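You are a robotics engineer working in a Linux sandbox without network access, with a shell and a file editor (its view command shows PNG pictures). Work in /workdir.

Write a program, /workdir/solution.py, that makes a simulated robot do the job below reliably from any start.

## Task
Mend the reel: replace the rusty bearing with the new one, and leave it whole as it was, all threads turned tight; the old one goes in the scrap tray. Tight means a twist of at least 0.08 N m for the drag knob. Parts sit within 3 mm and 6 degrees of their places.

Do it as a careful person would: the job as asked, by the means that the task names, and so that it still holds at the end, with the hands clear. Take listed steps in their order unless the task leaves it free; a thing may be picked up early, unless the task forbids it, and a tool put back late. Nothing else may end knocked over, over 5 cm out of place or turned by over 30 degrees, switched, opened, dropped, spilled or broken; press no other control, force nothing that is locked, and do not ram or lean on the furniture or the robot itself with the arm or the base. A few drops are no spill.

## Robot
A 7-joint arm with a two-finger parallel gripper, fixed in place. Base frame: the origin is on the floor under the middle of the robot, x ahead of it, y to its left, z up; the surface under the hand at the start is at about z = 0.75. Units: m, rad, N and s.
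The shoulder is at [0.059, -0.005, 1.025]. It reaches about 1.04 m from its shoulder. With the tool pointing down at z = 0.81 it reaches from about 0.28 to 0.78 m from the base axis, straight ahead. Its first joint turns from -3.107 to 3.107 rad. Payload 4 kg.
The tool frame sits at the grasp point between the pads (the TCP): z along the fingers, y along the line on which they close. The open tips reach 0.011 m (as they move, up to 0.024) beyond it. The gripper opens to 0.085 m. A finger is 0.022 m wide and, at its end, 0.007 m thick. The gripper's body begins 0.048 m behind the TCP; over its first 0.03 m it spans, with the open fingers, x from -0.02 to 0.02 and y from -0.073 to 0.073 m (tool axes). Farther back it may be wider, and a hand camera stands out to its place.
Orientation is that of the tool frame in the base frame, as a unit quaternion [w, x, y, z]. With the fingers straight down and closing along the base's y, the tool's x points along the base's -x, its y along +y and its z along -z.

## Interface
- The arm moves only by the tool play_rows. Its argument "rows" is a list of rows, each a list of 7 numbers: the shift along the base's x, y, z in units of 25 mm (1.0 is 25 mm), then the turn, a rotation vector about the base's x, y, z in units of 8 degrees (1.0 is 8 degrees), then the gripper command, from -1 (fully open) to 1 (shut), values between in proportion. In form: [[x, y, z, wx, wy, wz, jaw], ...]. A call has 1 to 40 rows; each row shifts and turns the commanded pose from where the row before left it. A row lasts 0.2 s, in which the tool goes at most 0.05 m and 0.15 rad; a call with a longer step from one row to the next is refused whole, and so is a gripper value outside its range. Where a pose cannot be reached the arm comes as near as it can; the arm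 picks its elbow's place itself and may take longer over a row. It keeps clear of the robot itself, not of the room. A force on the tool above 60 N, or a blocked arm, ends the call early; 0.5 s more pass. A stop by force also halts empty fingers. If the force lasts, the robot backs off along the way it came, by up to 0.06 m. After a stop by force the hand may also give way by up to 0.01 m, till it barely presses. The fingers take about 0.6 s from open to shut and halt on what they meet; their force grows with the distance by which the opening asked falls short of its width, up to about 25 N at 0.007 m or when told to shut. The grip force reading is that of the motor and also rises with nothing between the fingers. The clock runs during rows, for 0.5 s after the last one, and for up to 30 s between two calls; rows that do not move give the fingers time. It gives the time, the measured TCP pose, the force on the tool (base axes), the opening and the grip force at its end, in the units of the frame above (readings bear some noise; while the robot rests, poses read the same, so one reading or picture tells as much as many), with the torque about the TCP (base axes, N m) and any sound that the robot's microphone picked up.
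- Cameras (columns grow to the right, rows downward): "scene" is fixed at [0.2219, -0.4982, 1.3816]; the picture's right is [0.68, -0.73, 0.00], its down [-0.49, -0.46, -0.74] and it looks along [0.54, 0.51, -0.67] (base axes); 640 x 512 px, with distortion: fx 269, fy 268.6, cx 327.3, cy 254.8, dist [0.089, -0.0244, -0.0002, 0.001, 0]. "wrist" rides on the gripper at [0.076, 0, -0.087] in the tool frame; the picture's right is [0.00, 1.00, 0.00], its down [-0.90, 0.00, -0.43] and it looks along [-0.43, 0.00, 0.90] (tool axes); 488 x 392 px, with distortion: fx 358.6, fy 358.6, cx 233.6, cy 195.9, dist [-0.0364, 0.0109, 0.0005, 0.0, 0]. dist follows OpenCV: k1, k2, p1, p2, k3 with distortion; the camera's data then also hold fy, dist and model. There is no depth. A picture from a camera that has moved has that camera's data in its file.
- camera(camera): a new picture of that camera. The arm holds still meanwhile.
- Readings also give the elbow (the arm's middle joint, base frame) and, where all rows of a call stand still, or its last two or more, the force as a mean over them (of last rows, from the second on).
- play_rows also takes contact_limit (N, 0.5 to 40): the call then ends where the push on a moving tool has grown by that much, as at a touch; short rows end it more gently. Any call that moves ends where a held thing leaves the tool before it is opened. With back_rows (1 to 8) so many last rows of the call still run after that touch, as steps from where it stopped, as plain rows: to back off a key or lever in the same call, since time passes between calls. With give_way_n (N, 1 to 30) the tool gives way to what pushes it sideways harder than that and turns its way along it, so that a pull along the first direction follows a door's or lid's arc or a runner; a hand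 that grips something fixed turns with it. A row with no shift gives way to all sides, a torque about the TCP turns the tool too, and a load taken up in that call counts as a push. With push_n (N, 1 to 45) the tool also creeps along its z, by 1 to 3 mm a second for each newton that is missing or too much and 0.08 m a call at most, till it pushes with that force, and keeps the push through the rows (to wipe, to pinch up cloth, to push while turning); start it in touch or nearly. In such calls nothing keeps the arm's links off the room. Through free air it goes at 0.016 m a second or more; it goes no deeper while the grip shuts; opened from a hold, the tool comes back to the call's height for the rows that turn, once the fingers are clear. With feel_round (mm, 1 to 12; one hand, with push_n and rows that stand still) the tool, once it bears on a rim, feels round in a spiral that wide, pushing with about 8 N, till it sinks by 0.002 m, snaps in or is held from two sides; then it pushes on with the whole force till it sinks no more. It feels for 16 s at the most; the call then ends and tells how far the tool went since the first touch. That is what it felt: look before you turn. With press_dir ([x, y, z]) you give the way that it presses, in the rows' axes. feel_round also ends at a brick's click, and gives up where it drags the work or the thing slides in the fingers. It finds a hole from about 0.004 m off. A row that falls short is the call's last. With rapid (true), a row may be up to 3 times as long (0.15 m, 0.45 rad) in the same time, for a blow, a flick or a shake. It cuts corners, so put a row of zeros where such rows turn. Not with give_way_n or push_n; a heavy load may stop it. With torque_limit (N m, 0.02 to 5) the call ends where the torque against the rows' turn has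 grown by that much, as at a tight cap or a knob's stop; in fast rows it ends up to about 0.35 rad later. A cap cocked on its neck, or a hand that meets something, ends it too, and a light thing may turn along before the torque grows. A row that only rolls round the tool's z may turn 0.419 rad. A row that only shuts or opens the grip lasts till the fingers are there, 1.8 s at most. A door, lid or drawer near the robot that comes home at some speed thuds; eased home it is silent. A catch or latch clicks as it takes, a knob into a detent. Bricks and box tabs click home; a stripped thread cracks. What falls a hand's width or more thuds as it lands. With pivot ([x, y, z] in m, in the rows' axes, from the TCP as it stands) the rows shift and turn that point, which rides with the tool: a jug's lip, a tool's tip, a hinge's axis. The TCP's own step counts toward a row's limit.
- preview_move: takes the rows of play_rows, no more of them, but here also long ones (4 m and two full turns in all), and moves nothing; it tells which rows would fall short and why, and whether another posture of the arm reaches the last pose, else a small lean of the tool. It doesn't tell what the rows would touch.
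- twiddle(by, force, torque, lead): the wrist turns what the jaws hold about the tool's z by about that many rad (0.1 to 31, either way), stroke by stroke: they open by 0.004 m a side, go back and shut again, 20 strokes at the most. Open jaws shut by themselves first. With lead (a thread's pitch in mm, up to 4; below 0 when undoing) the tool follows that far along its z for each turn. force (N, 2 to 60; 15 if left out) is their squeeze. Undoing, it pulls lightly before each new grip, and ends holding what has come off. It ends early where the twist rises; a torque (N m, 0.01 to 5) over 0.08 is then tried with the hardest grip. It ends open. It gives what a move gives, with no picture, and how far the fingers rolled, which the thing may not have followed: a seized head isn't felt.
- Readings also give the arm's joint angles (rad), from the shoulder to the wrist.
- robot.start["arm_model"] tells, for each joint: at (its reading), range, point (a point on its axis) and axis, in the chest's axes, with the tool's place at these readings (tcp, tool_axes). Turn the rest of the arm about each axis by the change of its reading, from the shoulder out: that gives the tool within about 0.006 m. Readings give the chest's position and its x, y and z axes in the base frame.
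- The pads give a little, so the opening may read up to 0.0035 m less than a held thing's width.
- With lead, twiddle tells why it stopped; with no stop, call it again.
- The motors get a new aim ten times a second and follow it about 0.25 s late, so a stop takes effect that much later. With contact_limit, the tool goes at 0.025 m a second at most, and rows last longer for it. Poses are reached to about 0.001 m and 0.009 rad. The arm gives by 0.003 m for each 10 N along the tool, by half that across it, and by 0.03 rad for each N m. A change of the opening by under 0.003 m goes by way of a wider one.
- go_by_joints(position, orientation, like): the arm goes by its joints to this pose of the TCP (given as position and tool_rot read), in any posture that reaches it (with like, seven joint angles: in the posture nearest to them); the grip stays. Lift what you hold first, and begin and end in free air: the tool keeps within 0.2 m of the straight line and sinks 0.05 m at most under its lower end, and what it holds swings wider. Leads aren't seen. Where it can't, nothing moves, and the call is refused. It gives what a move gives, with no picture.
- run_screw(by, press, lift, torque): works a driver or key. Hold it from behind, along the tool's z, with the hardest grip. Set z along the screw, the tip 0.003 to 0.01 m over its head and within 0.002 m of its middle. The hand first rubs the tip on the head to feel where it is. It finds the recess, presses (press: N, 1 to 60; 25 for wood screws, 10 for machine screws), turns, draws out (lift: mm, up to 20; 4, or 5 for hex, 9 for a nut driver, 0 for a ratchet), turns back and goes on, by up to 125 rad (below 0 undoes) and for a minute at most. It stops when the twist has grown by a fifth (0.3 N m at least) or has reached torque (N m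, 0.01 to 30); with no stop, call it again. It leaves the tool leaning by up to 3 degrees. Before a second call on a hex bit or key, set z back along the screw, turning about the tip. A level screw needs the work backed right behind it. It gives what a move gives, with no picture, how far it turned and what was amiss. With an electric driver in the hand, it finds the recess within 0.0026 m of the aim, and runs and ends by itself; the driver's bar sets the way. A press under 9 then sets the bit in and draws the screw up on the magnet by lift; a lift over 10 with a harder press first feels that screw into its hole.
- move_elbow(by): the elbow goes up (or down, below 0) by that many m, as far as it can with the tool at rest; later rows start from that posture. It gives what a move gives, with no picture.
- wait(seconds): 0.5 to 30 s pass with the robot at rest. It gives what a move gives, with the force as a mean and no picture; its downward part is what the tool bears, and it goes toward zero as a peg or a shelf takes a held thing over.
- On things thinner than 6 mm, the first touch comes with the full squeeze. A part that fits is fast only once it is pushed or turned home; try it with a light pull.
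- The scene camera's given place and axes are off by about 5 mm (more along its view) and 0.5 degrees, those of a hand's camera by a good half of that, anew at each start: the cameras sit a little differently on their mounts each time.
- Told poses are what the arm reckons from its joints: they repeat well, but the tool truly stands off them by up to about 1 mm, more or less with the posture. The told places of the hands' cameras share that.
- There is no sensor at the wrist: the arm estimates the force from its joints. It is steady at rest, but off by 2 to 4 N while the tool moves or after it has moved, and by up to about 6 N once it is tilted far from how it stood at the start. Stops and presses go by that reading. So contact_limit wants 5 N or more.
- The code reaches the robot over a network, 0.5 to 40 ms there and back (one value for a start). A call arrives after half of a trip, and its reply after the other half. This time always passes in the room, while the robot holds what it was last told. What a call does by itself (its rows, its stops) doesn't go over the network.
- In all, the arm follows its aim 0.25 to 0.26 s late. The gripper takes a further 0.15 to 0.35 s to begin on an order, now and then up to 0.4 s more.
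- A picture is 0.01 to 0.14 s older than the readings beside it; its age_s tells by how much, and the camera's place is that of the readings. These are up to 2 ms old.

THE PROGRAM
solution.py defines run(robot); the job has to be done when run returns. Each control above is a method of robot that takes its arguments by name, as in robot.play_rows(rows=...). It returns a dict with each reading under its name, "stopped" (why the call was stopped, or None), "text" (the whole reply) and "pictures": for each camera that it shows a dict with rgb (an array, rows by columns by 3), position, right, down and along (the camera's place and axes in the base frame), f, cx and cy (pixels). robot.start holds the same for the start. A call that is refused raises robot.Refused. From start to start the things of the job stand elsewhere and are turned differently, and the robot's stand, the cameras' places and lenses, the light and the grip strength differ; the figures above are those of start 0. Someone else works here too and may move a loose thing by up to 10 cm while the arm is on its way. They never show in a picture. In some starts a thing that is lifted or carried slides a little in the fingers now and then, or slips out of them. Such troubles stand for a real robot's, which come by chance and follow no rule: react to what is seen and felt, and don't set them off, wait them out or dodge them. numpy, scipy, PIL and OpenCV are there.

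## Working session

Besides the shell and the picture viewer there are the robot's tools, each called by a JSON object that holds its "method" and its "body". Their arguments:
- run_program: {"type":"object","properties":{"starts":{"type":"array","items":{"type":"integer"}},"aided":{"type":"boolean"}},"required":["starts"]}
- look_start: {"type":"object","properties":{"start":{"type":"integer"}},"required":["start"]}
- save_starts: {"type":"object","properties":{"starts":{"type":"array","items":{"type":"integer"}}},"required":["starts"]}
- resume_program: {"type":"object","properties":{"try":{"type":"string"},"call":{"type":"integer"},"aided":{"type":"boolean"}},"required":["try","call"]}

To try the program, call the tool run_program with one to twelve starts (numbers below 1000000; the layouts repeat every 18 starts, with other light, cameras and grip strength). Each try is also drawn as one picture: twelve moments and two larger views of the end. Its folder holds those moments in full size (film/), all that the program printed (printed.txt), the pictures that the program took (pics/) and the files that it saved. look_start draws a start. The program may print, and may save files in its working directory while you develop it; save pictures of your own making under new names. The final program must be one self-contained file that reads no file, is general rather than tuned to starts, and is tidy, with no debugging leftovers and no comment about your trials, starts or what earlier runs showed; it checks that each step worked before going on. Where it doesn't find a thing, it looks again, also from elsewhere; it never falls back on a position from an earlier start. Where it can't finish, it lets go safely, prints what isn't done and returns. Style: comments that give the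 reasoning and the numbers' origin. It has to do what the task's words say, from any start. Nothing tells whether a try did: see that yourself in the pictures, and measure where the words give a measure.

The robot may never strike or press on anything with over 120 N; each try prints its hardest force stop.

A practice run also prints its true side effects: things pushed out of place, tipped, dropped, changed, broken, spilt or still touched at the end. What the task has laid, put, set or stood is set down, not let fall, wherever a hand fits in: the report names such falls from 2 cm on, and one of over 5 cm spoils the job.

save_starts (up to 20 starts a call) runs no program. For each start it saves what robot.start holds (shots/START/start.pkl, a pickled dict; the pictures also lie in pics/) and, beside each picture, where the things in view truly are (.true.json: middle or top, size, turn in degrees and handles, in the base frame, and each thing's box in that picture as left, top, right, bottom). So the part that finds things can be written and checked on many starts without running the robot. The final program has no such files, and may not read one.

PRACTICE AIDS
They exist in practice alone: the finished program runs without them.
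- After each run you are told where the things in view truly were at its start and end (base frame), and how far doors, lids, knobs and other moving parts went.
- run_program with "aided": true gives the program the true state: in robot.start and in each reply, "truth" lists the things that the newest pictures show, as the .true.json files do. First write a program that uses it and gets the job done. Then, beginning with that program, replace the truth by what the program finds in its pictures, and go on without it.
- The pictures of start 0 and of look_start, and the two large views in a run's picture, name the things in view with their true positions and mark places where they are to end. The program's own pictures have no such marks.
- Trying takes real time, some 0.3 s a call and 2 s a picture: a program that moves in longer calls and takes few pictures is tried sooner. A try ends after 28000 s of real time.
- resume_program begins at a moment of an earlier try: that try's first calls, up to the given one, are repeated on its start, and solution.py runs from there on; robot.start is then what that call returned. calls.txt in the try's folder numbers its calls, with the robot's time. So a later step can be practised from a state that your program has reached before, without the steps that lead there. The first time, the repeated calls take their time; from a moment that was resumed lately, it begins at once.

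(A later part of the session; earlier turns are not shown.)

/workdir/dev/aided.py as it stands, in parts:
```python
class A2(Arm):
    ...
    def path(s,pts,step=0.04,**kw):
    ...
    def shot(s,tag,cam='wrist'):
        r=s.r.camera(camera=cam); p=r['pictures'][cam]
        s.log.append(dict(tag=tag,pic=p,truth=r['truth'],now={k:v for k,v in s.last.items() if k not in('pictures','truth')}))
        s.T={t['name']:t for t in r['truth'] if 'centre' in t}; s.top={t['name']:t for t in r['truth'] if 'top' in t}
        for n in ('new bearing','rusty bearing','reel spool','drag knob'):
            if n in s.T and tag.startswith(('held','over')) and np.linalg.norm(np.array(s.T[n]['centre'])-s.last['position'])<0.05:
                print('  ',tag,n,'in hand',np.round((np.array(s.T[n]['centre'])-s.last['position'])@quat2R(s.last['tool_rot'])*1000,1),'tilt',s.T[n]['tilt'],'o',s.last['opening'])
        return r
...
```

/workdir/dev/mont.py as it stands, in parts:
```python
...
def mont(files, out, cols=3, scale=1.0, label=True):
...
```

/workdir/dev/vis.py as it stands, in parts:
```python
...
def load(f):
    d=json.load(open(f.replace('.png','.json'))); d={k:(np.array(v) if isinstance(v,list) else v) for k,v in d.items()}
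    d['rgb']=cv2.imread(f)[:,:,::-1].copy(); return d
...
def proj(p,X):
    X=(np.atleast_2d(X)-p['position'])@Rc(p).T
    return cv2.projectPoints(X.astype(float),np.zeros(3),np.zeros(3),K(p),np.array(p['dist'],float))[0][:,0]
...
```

{"method": "run_program", "body": {"starts": [1,2,5], "aided": true}}

```text
start 1: the program ran to its end; ended at 318 s after 161 calls; force stops 0; side effects: none; picture: runs/012_start1/film.png
truly, at the start (base frame, m): new bearing middle [0.61, -0.235, 0.771], turned -90.0 degrees; reel spool middle [0.575, -0.37, 0.89], turned -90.0 degrees; drag knob middle [0.575, -0.37, 0.927], turned -90.0 degrees; scrap tray top [0.51, -0.505, 0.764], turned -90.0 degrees; fishing reel middle [0.589, -0.367, 0.842], turned -90.0 degrees; reel work board middle [0.565, -0.37, 0.761], turned -90.0 degrees; scrap tray middle [0.51, -0.505, 0.768], turned -90.0 degrees
truly, at the end (base frame, m): reel spool middle [0.575, -0.37, 0.89], turned -90.0 degrees; drag knob middle [0.575, -0.37, 0.932], turned -82.0 degrees; rusty bearing middle [0.51, -0.506, 0.767], turned -180.0 degrees; scrap tray top [0.51, -0.505, 0.764], turned -90.0 degrees; fishing reel middle [0.589, -0.366, 0.842], turned -90.0 degrees; reel work board middle [0.565, -0.37, 0.761], turned -90.0 degrees; scrap tray middle [0.51, -0.505, 0.768], turned -90.0 degrees; scale hook middle [0.731, -0.383, 0.757], turned to -0.1 degrees (shut -100.0, open 100.0); scale ring middle [0.757, -0.384, 0.764], turned to 15.1 degrees (shut -100.0, open 100.0); load stem middle [0.768, -0.384, 0.764], slid to -0.0 (shut -0.001, open 0.006); battery lid catch middle [0.786, -0.399, 0.778], turned to -0.0 degrees (shut 0.0, open 30.0); battery lid middle [0.8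, -0.385, 0.778], turned to -0.0 degrees (shut 0.0, open 120.0); scale power button middle [0.848, -0.368, 0.78], slid to -0.0 (shut 0.0, open 0.002); scale zero button middle [0.848, -0.385, 0.78], slid to -0.0 (shut 0.0, open 0.002); scale unit button middle [0.848, -0.403, 0.78], slid to -0.0 (shut 0.0, open 0.002); fish scale middle [0.855, -0.385, 0.764], turned -91.0 degrees
truly, parts that move: scale hook turns from -100 (shut) to 100 (open) degrees: -0.1 at the start, -0.1 to -0.1 on the way, -0.1 at the end; battery lid turns from 0 (shut) to 120 (open) degrees: -0 at the start, -0 to -0 on the way, -0 at the end; scale power button slides from 0 (shut) to 2 (open) mm: -0 at the start, -0 to -0 on the way, -0 at the end; scale zero button slides from 0 (shut) to 2 (open) mm: -0 at the start, -0 to -0 on the way, -0 at the end; scale unit button slides from 0 (shut) to 2 (open) mm: -0 at the start, -0 to -0 on the way, -0 at the end; load stem slides from -1 (shut) to 6 (open) mm: -0 at the start, -0 to -0 on the way, -0 at the end; battery lid catch turns from 0 (shut) to 30 (open) degrees: -0 at the start, -0 to -0 on the way, -0 at the end; scale ring turns from -100 (shut) to 100 (open) degrees: 15.1 at the start, 15.1 to 15.1 on the way, 15.1 at the end
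0.0 g=17.7 out of reach, approached as far as the arm can: row 2 (row 2: joint 7 at its end (1 is at the shoulder); short by 0.0 m and 0.07 rad)
   -59.58917642757 0.04 0.0
ENDED      t=310.1 p=[0.5727, -0.3685, 0.9684] yaw=-59.6 F=[0.8, -2.0, 4.1] T=[0.19, 0.09, 0.01] o=0.0 g=18.3 out of reach, approached as far as the arm can: row 2 (row 2: joint 7 at its end (1 is at the shoulder); short by 0.0 m and 0.07 rad)
   -59.58928379991504 0.01 0.0
ENDED      t=311.0 p=[0.5718, -0.3674, 0.9684] yaw=-59.6 F=[3.6, -2.6, 5.2] T=[0.2, 0.22, -0.11] o=0.0 g=20.3 out of reach, approached as far as the arm can: row 2 (row 2: joint 6, 7 at its end (1 is at the shoulder); short by 0.001 m and 0.07 rad)
   -59.58933533321706 -0.11 0.0
ENDED      t=311.9 p=[0.5709, -0.3673, 0.9685] yaw=-60.1 F=[2.8, -1.7, 6.2] T=[0.12, 0.33, -0.16] o=0.0 g=18.0 out of reach, approached as far as the arm can: row 2 (row 2: joint 6, 7 at its end (1 is at the shoulder); short by 0.0 m and 0.07 rad)
   -60.10044810683536 -0.16 0.0
ENDED      t=312.9 p=[0.5709, -0.3673, 0.9685] yaw=-60.1 F=[2.0, -1.0, 5.7] T=[0.1, 0.29, -0.1] o=0.0 g=18.2 out of reach, approached as far as the arm can: row 2 (row 2: joint 7 at its end (1 is at the shoulder); short by 0.0 m and 0.07 rad)
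   -60.1006118624775 -0.1 0.0
ENDED      t=313.8 p=[0.5707, -0.3673, 0.9685] yaw=-60.4 F=[1.2, -2.7, 4.9] T=[0.1, 0.23, -0.03] o=0.0 g=17.9 out of reach, approached as far as the arm can: row 2 (row 2: joint 7 at its end (1 is at the shoulder); short by 0.001 m and 0.07 rad)
   -60.41413079690345 -0.03 0.0
ENDED      t=314.7 p=[0.5707, -0.3672, 0.9685] yaw=-59.9 F=[3.8, -2.3, 7.1] T=[0.03, 0.24, 0.04] o=0.0 g=18.1 out of reach, approached as far as the arm can: row 2 (row 2: joint 7 at its end (1 is at the shoulder); short by 0.0 m and 0.07 rad)
   -59.90216528246083 0.04 0.0
ENDED      t=315.4 p=[0.5706, -0.3672, 0.9685] yaw=-59.9 F=[3.8, -2.4, 7.1] T=[0.05, 0.25, 0.04] o=0.0 g=17.7 out of reach, approached as far as the arm can: row 1 (row 1: joint 7 at its end (1 is at the shoulder); short by 0.0 m and 0.07 rad)
   -59.90216528246083 0.04 0.0
ENDED      t=318.3 p=[0.5704, -0.3671, 0.9707] yaw=-59.8 F=[1.1, -0.6, 0.5] T=[0.06, 0.32, 0.0] o=0.0488 g=0.2 out of reach, approached as far as the arm can: row 1 (row 1: joint 6, 7 at its end (1 is at the shoulder); short by 0.013 m and 0.0 rad)
{'name': 'drag knob', 'centre': [0.575, -0.37, 0.932], 'size': [0.036, 0.034, 0.026], 'yaw': -82.0, 'tilt': 0, 'foot_top_z': [0.919, 0.945]}

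start 2: the program ran to its end; ended at 300 s after 123 calls; force stops 0; side effects: none; picture: runs/012_start2/film.png
truly, at the start (base frame, m): new bearing middle [0.51, -0.135, 0.771], turned -90.0 degrees; reel spool middle [0.475, -0.27, 0.89], turned -90.0 degrees; drag knob middle [0.475, -0.27, 0.927], turned -90.0 degrees; scrap tray top [0.41, -0.405, 0.764], turned -90.0 degrees; fishing reel middle [0.489, -0.267, 0.842], turned -90.0 degrees
truly, at the end (base frame, m): reel spool middle [0.474, -0.27, 0.89], turned -90.0 degrees; drag knob middle [0.474, -0.27, 0.927], turned -79.0 degrees; rusty bearing middle [0.409, -0.405, 0.767], turned 180.0 degrees; scrap tray top [0.409, -0.405, 0.764], turned -90.0 degrees; fishing reel middle [0.488, -0.266, 0.842], turned -90.0 degrees; reel work board middle [0.465, -0.27, 0.761], turned -90.0 degrees; scrap tray middle [0.409, -0.405, 0.768], turned -90.0 degrees; scale hook middle [0.631, -0.283, 0.757], turned to -0.1 degrees (shut -100.0, open 100.0); scale ring middle [0.657, -0.284, 0.764], turned to 15.1 degrees (shut -100.0, open 100.0); load stem middle [0.668, -0.284, 0.764], slid to -0.0 (shut -0.001, open 0.006); battery lid middle [0.7, -0.285, 0.778], turned to -0.0 degrees (shut 0.0, open 120.0); fish scale middle [0.755, -0.285, 0.764], turned -91.0 degrees; treble hook middle [0.709, -0.103, 0.757], turned -179.0 degrees; treble hook middle [0.712, -0.053, 0.758], turned -167.0 degrees; shad lure middle [0.734, -0.069, 0.757], turned -99.0 degrees; small link pack middle [0.767, -0.135, 0.754], turned -77.0 degrees
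truly, parts that move: scale hook turns from -100 (shut) to 100 (open) degrees: -0.1 at the start, -0.1 to -0.1 on the way, -0.1 at the end; battery lid turns from 0 (shut) to 120 (open) degrees: -0 at the start, -0 to -0 on the way, -0 at the end; scale power button slides from 0 (shut) to 2 (open) mm: -0 at the start, -0 to -0 on the way, -0 at the end; scale zero button slides from 0 (shut) to 2 (open) mm: -0 at the start, -0 to -0 on the way, -0 at the end; scale unit button slides from 0 (shut) to 2 (open) mm: -0 at the start, -0 to -0 on the way, -0 at the end; scale ring turns from -100 (shut) to 100 (open) degrees: 15.1 at the start, 15.1 to 15.1 on the way, 15.1 at the end; load stem slides from -1 (shut) to 6 (open) mm: -0 at the start, -0 to -0 on the way, -0 at the end; battery lid catch turns from 0 (shut) to 30 (open) degrees: -0 at the start, -0 to -0 on the way, -0 at the end
g rusty bearing in hand [-0.4  0.1 19. ] tilt 1 o 0.0207
ENDED      t=151.0 p=[0.41, -0.4047, 0.7879] yaw=179.9 F=[0.5, -0.5, 1.4] T=[-0.03, 0.15, 0.11] o=0.0207 g=31.7 stopped in row 6: the force on the tool changed by as much as was asked; the commanded pose now lies on the row's line, as far along as the tool got
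   held0 new bearing new bearing in hand [ 0.3  0.1 18.4] tilt 0 o 0.0207
   over new bearing new bearing in hand [ 0.  -0.5 19.1] tilt 0 o 0.0207
ENDED      t=167.7 p=[0.4753, -0.2705, 0.8983] yaw=-89.6 F=[0.4, -0.3, 2.0] T=[-0.25, 0.12, -0.1] o=0.0207 g=31.9 stopped in row 15: the force on the tool changed by as much as was asked; the commanded pose now lies on the row's line, as far along as the tool got
   held seat new bearing new bearing in hand [ 0.5 -0.2 18.3] tilt 0 o 0.0207
   held0 reel spool reel spool in hand [-0.4 -0.7 23. ] tilt 0 o 0.0529
   over reel spool reel spool in hand [ 0.3 -0.6 22.7] tilt 0 o 0.0529
ENDED      t=184.0 p=[0.4749, -0.2702, 0.913] yaw=-90.2 F=[0.4, 1.3, 1.8] T=[-0.41, 0.09, -0.04] o=0.0529 g=32.1 stopped in row 18: the force on the tool changed by as much as was asked; the commanded pose now lies on the row's line, as far along as the tool got
   held seat reel spool new bearing in hand [ 0.2 -0.  34. ] tilt 0 o 0.0529
   held seat reel spool reel spool in hand [ 0.2  0.  23. ] tilt 0 o 0.0529
   held0 drag knob drag knob in hand [ 0.   0.4 25.9] tilt 0 o 0.0099
   over drag knob drag knob in hand [-0.1  0.1 25.4] tilt 0 o 0.0099
ENDED      t=209.1 p=[0.4754, -0.2704, 0.9589] yaw=-78.2 F=[0.8, -1.9, -0.2] T=[-0.33, 0.04, 0.02] o=0.0099 g=31.9 stopped in row 4: the force on the tool changed by as much as was asked; the commanded pose now lies on the row's line, as far along as the tool got
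   held seat drag knob drag knob in hand [ 0.6 -0.3 25.9] tilt 0 o 0.0099
do 0       t=217.2 p=[0.4747, -0.2693, 0.9575] yaw=-78.0 F=[2.8, 0.1, 0.2] T=[-0.08, 0.31, 0.02] o=0.0099 g=31.9 mean force: [1.44, 0.22, 0.45]
do 10      t=289.1 p=[0.474, -0.269, 0.9519] yaw=-77.8 F=[0.0, 0.8, 1.8] T=[-0.31, 0.01, -0.14] o=0.0099 g=31.7 mean force: [0.16, 0.69, 1.67]
tighten    t=293.8 p=[0.4745, -0.2706, 0.9517] yaw=122.2 F=[1.5, -2.7, 1.2] T=[-0.02, 0.02, 0.05] o=0.0099 g=31.9
   118 0.0 0.0099
   114 -0.06 0.0099
   110 -0.06 0.0099
   106 -0.03 0.0099
   102 -0.06 0.0099
   98 0.72 0.0108
{'name': 'drag knob', 'centre': [0.474, -0.27, 0.927], 'size': [0.036, 0.034, 0.026], 'yaw': -79.0, 'tilt': 0, 'foot_top_z': [0.914, 0.94]}

start 5: the program crashed; ended at 182 s after 62 calls; force stops 0; side effects: none; picture: runs/012_start5/film.png
truly, at the start (base frame, m): new bearing middle [0.66, -0.235, 0.771], turned -90.0 degrees; reel spool middle [0.625, -0.37, 0.89], turned -90.0 degrees; drag knob middle [0.625, -0.37, 0.927], turned -90.0 degrees; scrap tray top [0.56, -0.505, 0.764], turned -90.0 degrees
truly, at the end (base frame, m): reel spool middle [0.545, -0.236, 0.784], turned -90.0 degrees; drag knob middle [0.536, -0.315, 0.773], turned 10.0 degrees; rusty bearing middle [0.559, -0.5, 0.767], turned -146.0 degrees; scrap tray top [0.56, -0.505, 0.764], turned -90.0 degrees; scrap tray middle [0.56, -0.505, 0.768], turned -90.0 degrees; fishing reel middle [0.639, -0.367, 0.842], turned -90.0 degrees; reel work board middle [0.615, -0.37, 0.761], turned -90.0 degrees; leaflet middle [0.635, -0.784, 0.883], turned -91.0 degrees; battery lid middle [0.85, -0.385, 0.778], turned to -0.0 degrees (shut 0.0, open 120.0); scale unit button middle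 [0.898, -0.403, 0.78], slid to -0.0 (shut 0.0, open 0.002); scale zero button middle [0.898, -0.385, 0.78], slid to -0.0 (shut 0.0, open 0.002); scale power button middle [0.898, -0.368, 0.78], slid to -0.0 (shut 0.0, open 0.002); fish scale middle [0.905, -0.385, 0.764], turned -91.0 degrees; mouse pad middle [0.959, -0.545, 0.751], turned -91.0 degrees; computer mouse middle [0.977, -0.523, 0.771], turned -80.0 degrees
truly, parts that move: scale hook turns from -100 (shut) to 100 (open) degrees: -0.1 at the start, -0.1 to -0.1 on the way, -0.1 at the end; battery lid turns from 0 (shut) to 120 (open) degrees: -0 at the start, -0 to -0 on the way, -0 at the end; scale power button slides from 0 (shut) to 2 (open) mm: -0 at the start, -0 to -0 on the way, -0 at the end; scale zero button slides from 0 (shut) to 2 (open) mm: -0 at the start, -0 to -0 on the way, -0 at the end; scale unit button slides from 0 (shut) to 2 (open) mm: -0 at the start, -0 to -0 on the way, -0 at the end; scale ring turns from -100 (shut) to 100 (open) degrees: 15.1 at the start, 15.1 to 15.1 on the way, 15.1 at the end; load stem slides from -1 (shut) to 6 (open) mm: -0 at the start, -0 to -0 on the way, -0 at the end; battery lid catch turns from 0 (shut) to 30 (open) degrees: -0 at the start, -0 to -0 on the way, -0 at the end
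in row 6: the force on the tool changed by as much as was asked; the commanded pose now lies on the row's line, as far along as the tool got
   held0 reel spool reel spool in hand [ 0.2 -0.4 23.4] tilt 0 o 0.0528
   over reel spool reel spool in hand [ 0.   0.2 29.5] tilt 1 o 0.0528
ENDED      t=152.0 p=[0.5444, -0.2354, 0.8134] yaw=-90.2 F=[0.9, 1.3, -1.7] T=[-0.2, 0.24, 0.18] o=0.0528 g=39.1 stopped in row 5: the force on the tool changed by as much as was asked; the commanded pose now lies on the row's line, as far along as the tool got
   held0 rusty bearing rusty bearing in hand [ 0.3 -0.3 18.4] tilt 0 o 0.0208
ENDED      t=163.8 p=[0.6103, -0.426, 0.9561] yaw=-127.5 F=[1.7, 1.4, 1.5] T=[-0.19, 0.4, -0.06] o=0.0208 g=39.0 out of reach, approached as far as the arm can: row 7 (row 7: joint 4 at its end (1 is at the shoulder); short by 0.012 m and 0.14 rad)
   over rusty bearing rusty bearing in hand [-0.2 -0.3 19.1] tilt 1 o 0.0208
ENDED      t=167.7 p=[0.5902, -0.4522, 0.954] yaw=-146.2 F=[0.9, 2.3, -1.0] T=[-0.29, 0.27, -0.02] o=0.0208 g=38.5 out of reach, approached as far as the arm can: row 4 (row 4: joint 4 at its end (1 is at the shoulder); short by 0.007 m and 0.07 rad)
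   over rusty bearing rusty bearing in hand [-0.1 -0.4 19. ] tilt 1 o 0.0208
ENDED      t=178.3 p=[0.559, -0.5006, 0.7879] yaw=-146.3 F=[1.0, 1.2, 1.6] T=[-0.1, 0.19, 0.14] o=0.0208 g=38.8 stopped in row 7: the force on the tool changed by as much as was asked; the commanded pose now lies on the row's line, as far along as the tool got
ENDED      t=182.2 p=[0.5589, -0.4995, 0.9256] yaw=-146.2 F=[2.9, 2.6, -0.9] T=[-0.2, 0.57, -0.03] o=0.04 g=0.2 out of reach, approached as far as the arm can: row 3 (row 3: joint 4 at its end (1 is at the shoulder); short by 0.039 m and 0.0 rad)
Traceback (most recent call last):
  File "solution.py", line 221, in run
    try: job(a)
         ~~~^^^
  File "solution.py", line 201, in job
    pick(a,'new bearing',270,nb)
    ~~~~^^^^^^^^^^^^^^^^^^^^^^^^
  File "solution.py", line 135, in pick
    a.shot('look '+name); c=a.where(name)
                            ~~~~~~~^^^^^^
  File "solution.py", line 125, in where
    def where(s,n): return np.array(s.T[n]['centre'])
                                    ~~~^^^
KeyError: 'new bearing'
```

```bash
cd /workdir; ls runs
```

```text
002_start0
003_start0
004_start0
005_start0
006_start0
007_start0
008_start0
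009_start0
010_start0
011_start0
012_start1
012_start2
012_start5
```

```bash
cd /workdir; grep -v "^ENDED.*force on the tool changed" runs/012_start1/printed.txt | cut -c1-230 | head -42; echo; head -12 runs/012_start5/printed.txt | cut -c1-200; ls runs/012_start1
```

```text
ik [-0.47  0.65  0.66  0.83 -0.39  1.75 -2.02] 1.6530511373138928e-06
overview   t=2.3 p=[0.4753, -0.3698, 1.0999] yaw=9.8 F=[-0.1, -1.0, 0.8] T=[0.23, 0.14, -0.03] o=0.0852 g=0.0
at knob    t=14.7 p=[0.5746, -0.3691, 0.9538] yaw=90.2 F=[-0.7, -0.9, 0.5] T=[0.2, 0.06, -0.09] o=0.048 g=0.0
undo 0     t=19.2 p=[0.5748, -0.3708, 0.9543] yaw=-89.6 F=[1.2, -2.9, -0.9] T=[-0.01, 0.06, 0.02] o=0.01 g=27.3
undo 1     t=28.0 p=[0.5748, -0.3702, 0.9542] yaw=-89.8 F=[-0.6, -2.7, -5.0] T=[0.03, 0.14, -0.06] o=0.01 g=28.3
undo 10    t=105.1 p=[0.5749, -0.3705, 0.9587] yaw=-89.7 F=[-0.1, -3.4, -3.2] T=[0.16, 0.17, -0.09] o=0.01 g=27.6
off? 11    t=113.6 p=[0.5747, -0.3701, 0.9619] yaw=-89.8 F=[-0.4, -1.2, -0.3] T=[0.23, 0.05, -0.05] o=0.01 g=28.0
   held0 drag knob drag knob in hand [ 0.1  0.5 25.8] tilt 0 o 0.01
   over drag knob drag knob in hand [ 0.5  0.2 25.9] tilt 0 o 0.01
   held0 reel spool reel spool in hand [ 0.3 -0.3 22.8] tilt 0 o 0.0528
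   over reel spool reel spool in hand [ 1.   0.3 22.2] tilt 0 o 0.0528
   held0 rusty bearing rusty bearing in hand [-0.5 -0.1 18.6] tilt 0 o 0.0208
   over rusty bearing rusty bearing in hand [ 0.3 -0.3 18. ] tilt 0 o 0.0208
   over rusty bearing rusty bearing in hand [ 0.2  0.4 18. ] tilt 0 o 0.0208
   held0 new bearing new bearing in hand [ 0.4 -0.  18.7] tilt 0 o 0.0208
   over new bearing new bearing in hand [ 0.8  0.1 18. ] tilt 0 o 0.0208
   held seat new bearing new bearing in hand [ 0.7  0.2 18.8] tilt 0 o 0.0208
   held0 reel spool reel spool in hand [ 0.6  0.3 22.7] tilt 0 o 0.0528
   over reel spool reel spool in hand [ 0.9 -0.2 22.5] tilt 0 o 0.0528
   held seat reel spool new bearing in hand [ 0.9  0.3 33.6] tilt 0 o 0.0528
   held seat reel spool reel spool in hand [ 0.9  0.3 22.6] tilt 0 o 0.0528
   held0 drag knob drag knob in hand [ 0.3 -0.1 25.5] tilt 1 o 0.01
ENDED      t=210.8 p=[0.4864, -0.3138, 0.9729] yaw=12.7 F=[-1.0, -1.8, 1.6] T=[0.34, -0.03, 0.0] o=0.0 g=19.8 stopped in row 7: the held thing left the tool; the commanded pose is now the measured one
LOST drag knob time_s: 210.8
position: [0.4864, -0.3138, 0.9729]
tool_rot: [0.0, -0.111, 0.994, -0.003]
contact_force: [-1.0, -1.8, 1.6]
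wrist_torque: [0.34, -0.03, 0.0]
opening: 0.0
finger_force: 19.8
joint angles: [-0.656, 0.576, -0.035, 1.304, 0.024, 1.258, -2.302]
elbow: [0.238, -0.1441, 1.3782]
joints allow a turn about the tool's z of: [1.396, -6.109]
chest position: [-0.0, 0.0001, 1.0247]
chest axes: [[1.0, 0.0, 0.0], [0.0, 1.0, 0.0], [0.0, 0.0, 1.0]]
stopped in row 7: the held thing left the tool; the commanded pose is now the measured one
{'name': 'drag knob', 'centre': [0.489, -0.316, 0.773], 'size': [0.036, 0.034, 0.026], 'yaw': 12.0, 'tilt': 0, 'foot_top_z': [0.76, 0.786]}
{'name': 'drag knob', 'centre': [0.489, -0.316, 0.773], 'size': [0.036, 0.034, 0.026], 'yaw': 12.0, 'tilt': 0, 'foot_top_z': [0.76, 0.786]}
   held0 drag knob drag knob in hand [ 0.6 -0.5 26.8] tilt 1 o 0.01
   over drag knob drag knob in hand [ 1.2  0.1 31.5] tilt 0 o 0.01
   held seat drag knob drag knob in hand [ 0.8  0.2 31.1] tilt 0 o 0.01
RETRY drag knob

ik [-0.53  0.77  0.54  0.57 -0.38  1.86 -2.15] 1.618449669383039e-05
overview   t=2.9 p=[0.5253, -0.3696, 1.1] yaw=9.9 F=[0.9, 1.1, -0.7] T=[-0.19, 0.07, -0.01] o=0.0851 g=0.0
at knob    t=16.1 p=[0.6243, -0.3699, 0.9534] yaw=90.0 F=[1.1, 1.7, -0.1] T=[-0.19, 0.16, 0.02] o=0.048 g=0.0
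undo 0     t=20.7 p=[0.6249, -0.3701, 0.9528] yaw=-89.8 F=[-0.6, 4.0, -4.7] T=[-0.4, 0.01, 0.01] o=0.0099 g=39.0
undo 1     t=30.0 p=[0.6249, -0.3697, 0.9531] yaw=-89.6 F=[0.0, 4.3, -2.6] T=[-0.16, 0.07, 0.07] o=0.0099 g=39.0
undo 10    t=113.1 p=[0.6249, -0.3704, 0.9586] yaw=-89.6 F=[0.2, 0.6, -3.4] T=[-0.08, 0.0, -0.09] o=0.0099 g=38.7
off? 11    t=122.0 p=[0.6247, -0.3707, 0.9617] yaw=-89.9 F=[2.4, 2.3, 0.4] T=[-0.32, 0.33, -0.06] o=0.0099 g=38.9
   held0 drag knob drag knob in hand [ 0.5  0.2 26.2] tilt 0 o 0.0099
   over drag knob drag knob in hand [ 0.7  0.7 29.7] tilt 0 o 0.0099
ENDED      t=132.8 p=[0.5348, -0.3137, 0.8027] yaw=10.3 F=[0.0, 1.5, 0.9] T=[-0.06, 0.09, 0.23] o=0.0099 g=38.8 stopped in row 6: the force on the tool changed by as much as was asked; the commanded p
   held0 reel spool reel spool in hand [ 0.2 -0.4 23.4] tilt 0 o 0.0528
   over reel spool reel spool in hand [ 0.   0.2 29.5] tilt 1 o 0.0528
calls.txt
film
film.png
log.pkl
pics
printed.txt
solution.py
```

```bash
cd /workdir; python3 - <<'EOF'
import pickle,sys,cv2,numpy as np
sys.path.insert(0,'dev'); from mont import mont
for s in (5,1,2):
    L=pickle.load(open(f'runs/012_start{s}/log.pkl','rb')); last=None
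    for e in L:
        for t in e['truth']:
            if t['name']=='leaflet' and (t['centre'],t['yaw'])!=last: last=(t['centre'],t['yaw']); print(s,e['tag'],e['now']['time_s'],last)
ims=[]
for s in (1,2,5):
    L=pickle.load(open(f'runs/012_start{s}/log.pkl','rb'))
    ims+=[e['pic']['rgb'][:,:,::-1] for e in L if e['tag'] in('overview','calib')]
mont(ims,'dev/m1.png',5,0.8)
EOF
```

```text
5 over rusty bearing 163.8 ([0.635, -0.784, 0.883], -91.0)
1 calib 11.2 ([0.596, -0.779, 0.883], -88.0)
2 calib 10.9 ([0.509, -0.69, 0.883], -90.0)
```

View /workdir/dev/m1.png

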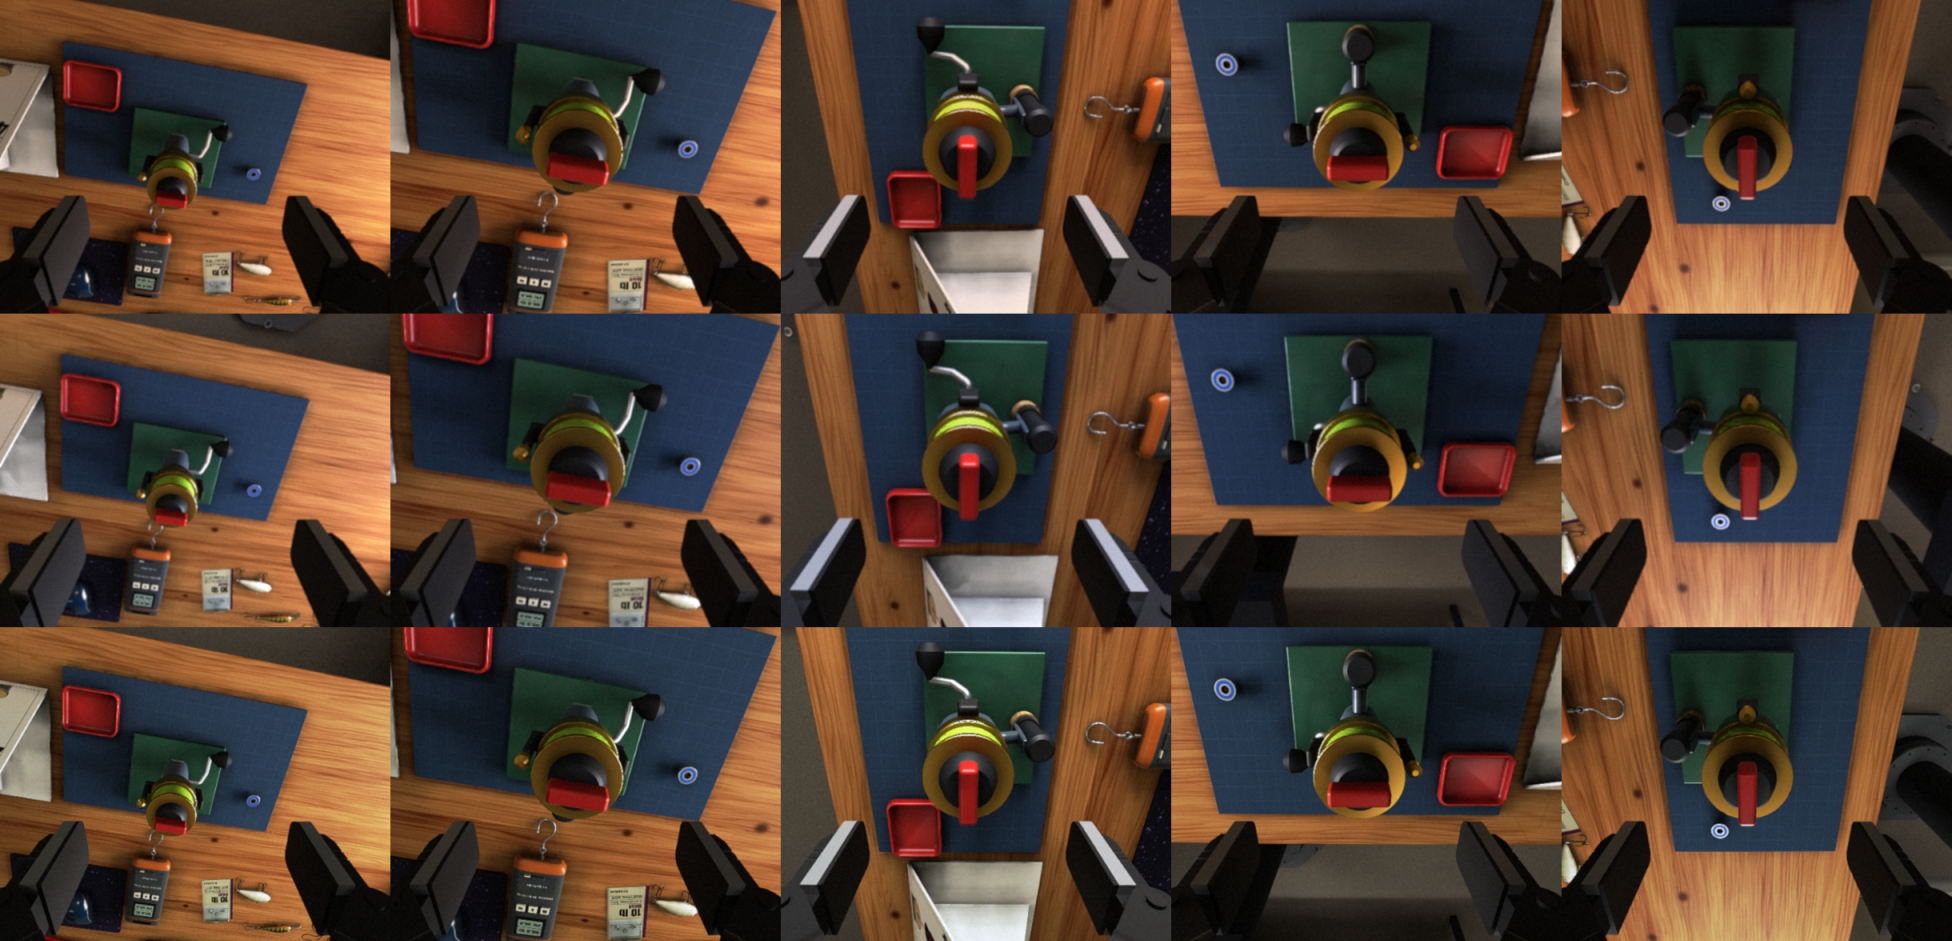

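```bash
cd /workdir; python3 - <<'EOF'
import pickle,sys,cv2,numpy as np
sys.path.insert(0,'dev'); from mont import mont; from vis import *
def plane(p,c,e,zlo,zhi,half=0.14,res=0.0005,gain=2.0):
    s=np.arange(-half,half,res); z=np.arange(zhi,zlo,-res); S,Z=np.meshgrid(s,z)
    uv=proj(p,np.c_[c[0]+S.ravel()*e[0],c[1]+S.ravel()*e[1],c[2]+Z.ravel()]).reshape(*S.shape,2).astype(np.float32)
    im=cv2.remap(p['rgb'][:,:,::-1],uv[...,0],uv[...,1],cv2.INTER_CUBIC)
    im=np.clip(255*(im/255.)**(1/gain),0,255).astype(np.uint8)
    for zz in np.arange(-0.02,zhi,0.02):
        y=int((zhi-zz)/res); cv2.line(im,(0,y),(im.shape[1],y),(0,160,160),1); cv2.putText(im,'%d'%round(zz*1000),(2,y-2),0,0.4,(0,0,255),1)
    for ss in np.arange(-0.12,half,0.02):
        x=int((ss+half)/res); cv2.line(im,(x,0),(x,im.shape[0]),(0,160,160),1); cv2.putText(im,'%d'%round(ss*1000),(x,12),0,0.4,(0,0,255),1)
    return im
ims=[]
for s,e in((16,(1,0)),(17,(1,0)),(7,(0,1))):
    d=pickle.load(open(f'shots/{s}/start.pkl','rb')); ims.append(plane(d['pictures']['scene'],d['position'],e,-0.04,0.24))
mont(ims,'dev/m1.png',3)
EOF
```

```text
(no output)
```

View /workdir/dev/m1.png

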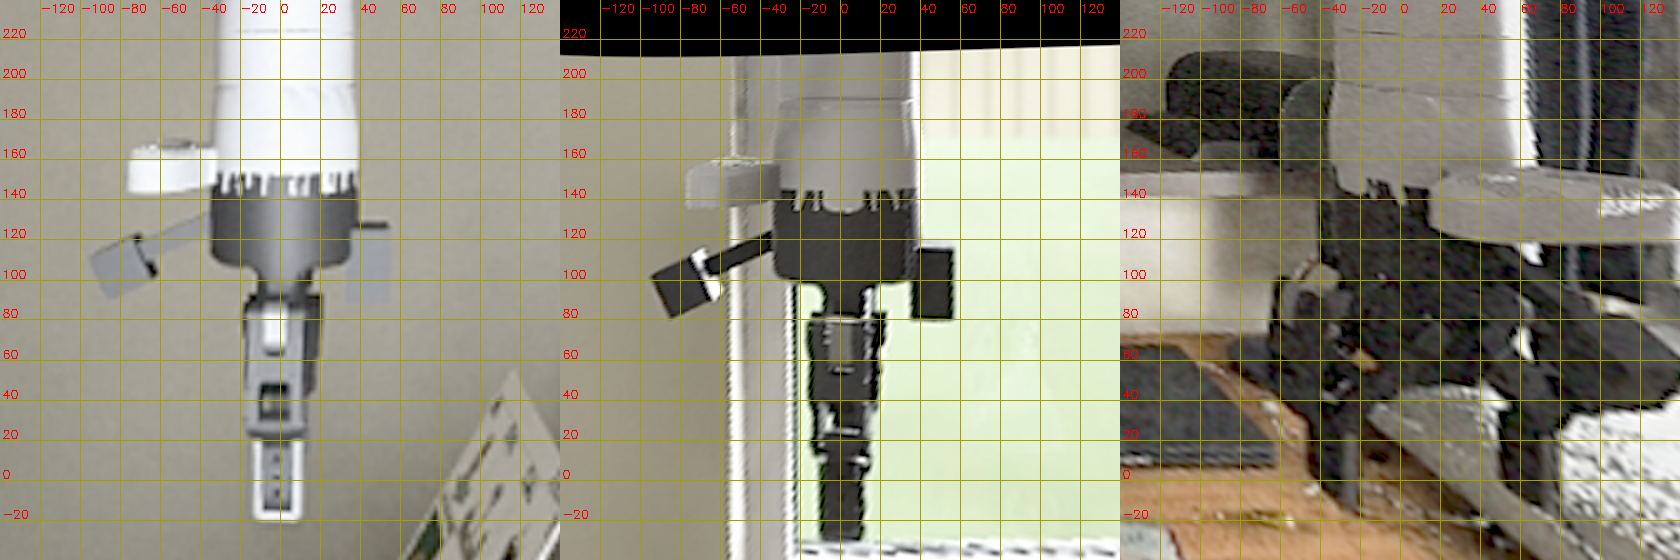

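```bash
cd /workdir
python3 - <<'EOF'
import pickle,sys,cv2,numpy as np
sys.path.insert(0,'dev'); from mont import mont
L=pickle.load(open(f'runs/012_start2/log.pkl','rb'))
ims=[]
for e in L[6:]:
    im=e['pic']['rgb'][:,:,::-1].copy(); cv2.putText(im,e['tag'],(3,20),0,0.7,(0,255,255),2); ims.append(im)
print(len(ims)); mont(ims,'dev/m1.png',7,0.58)
EOF
```

```text
30
```

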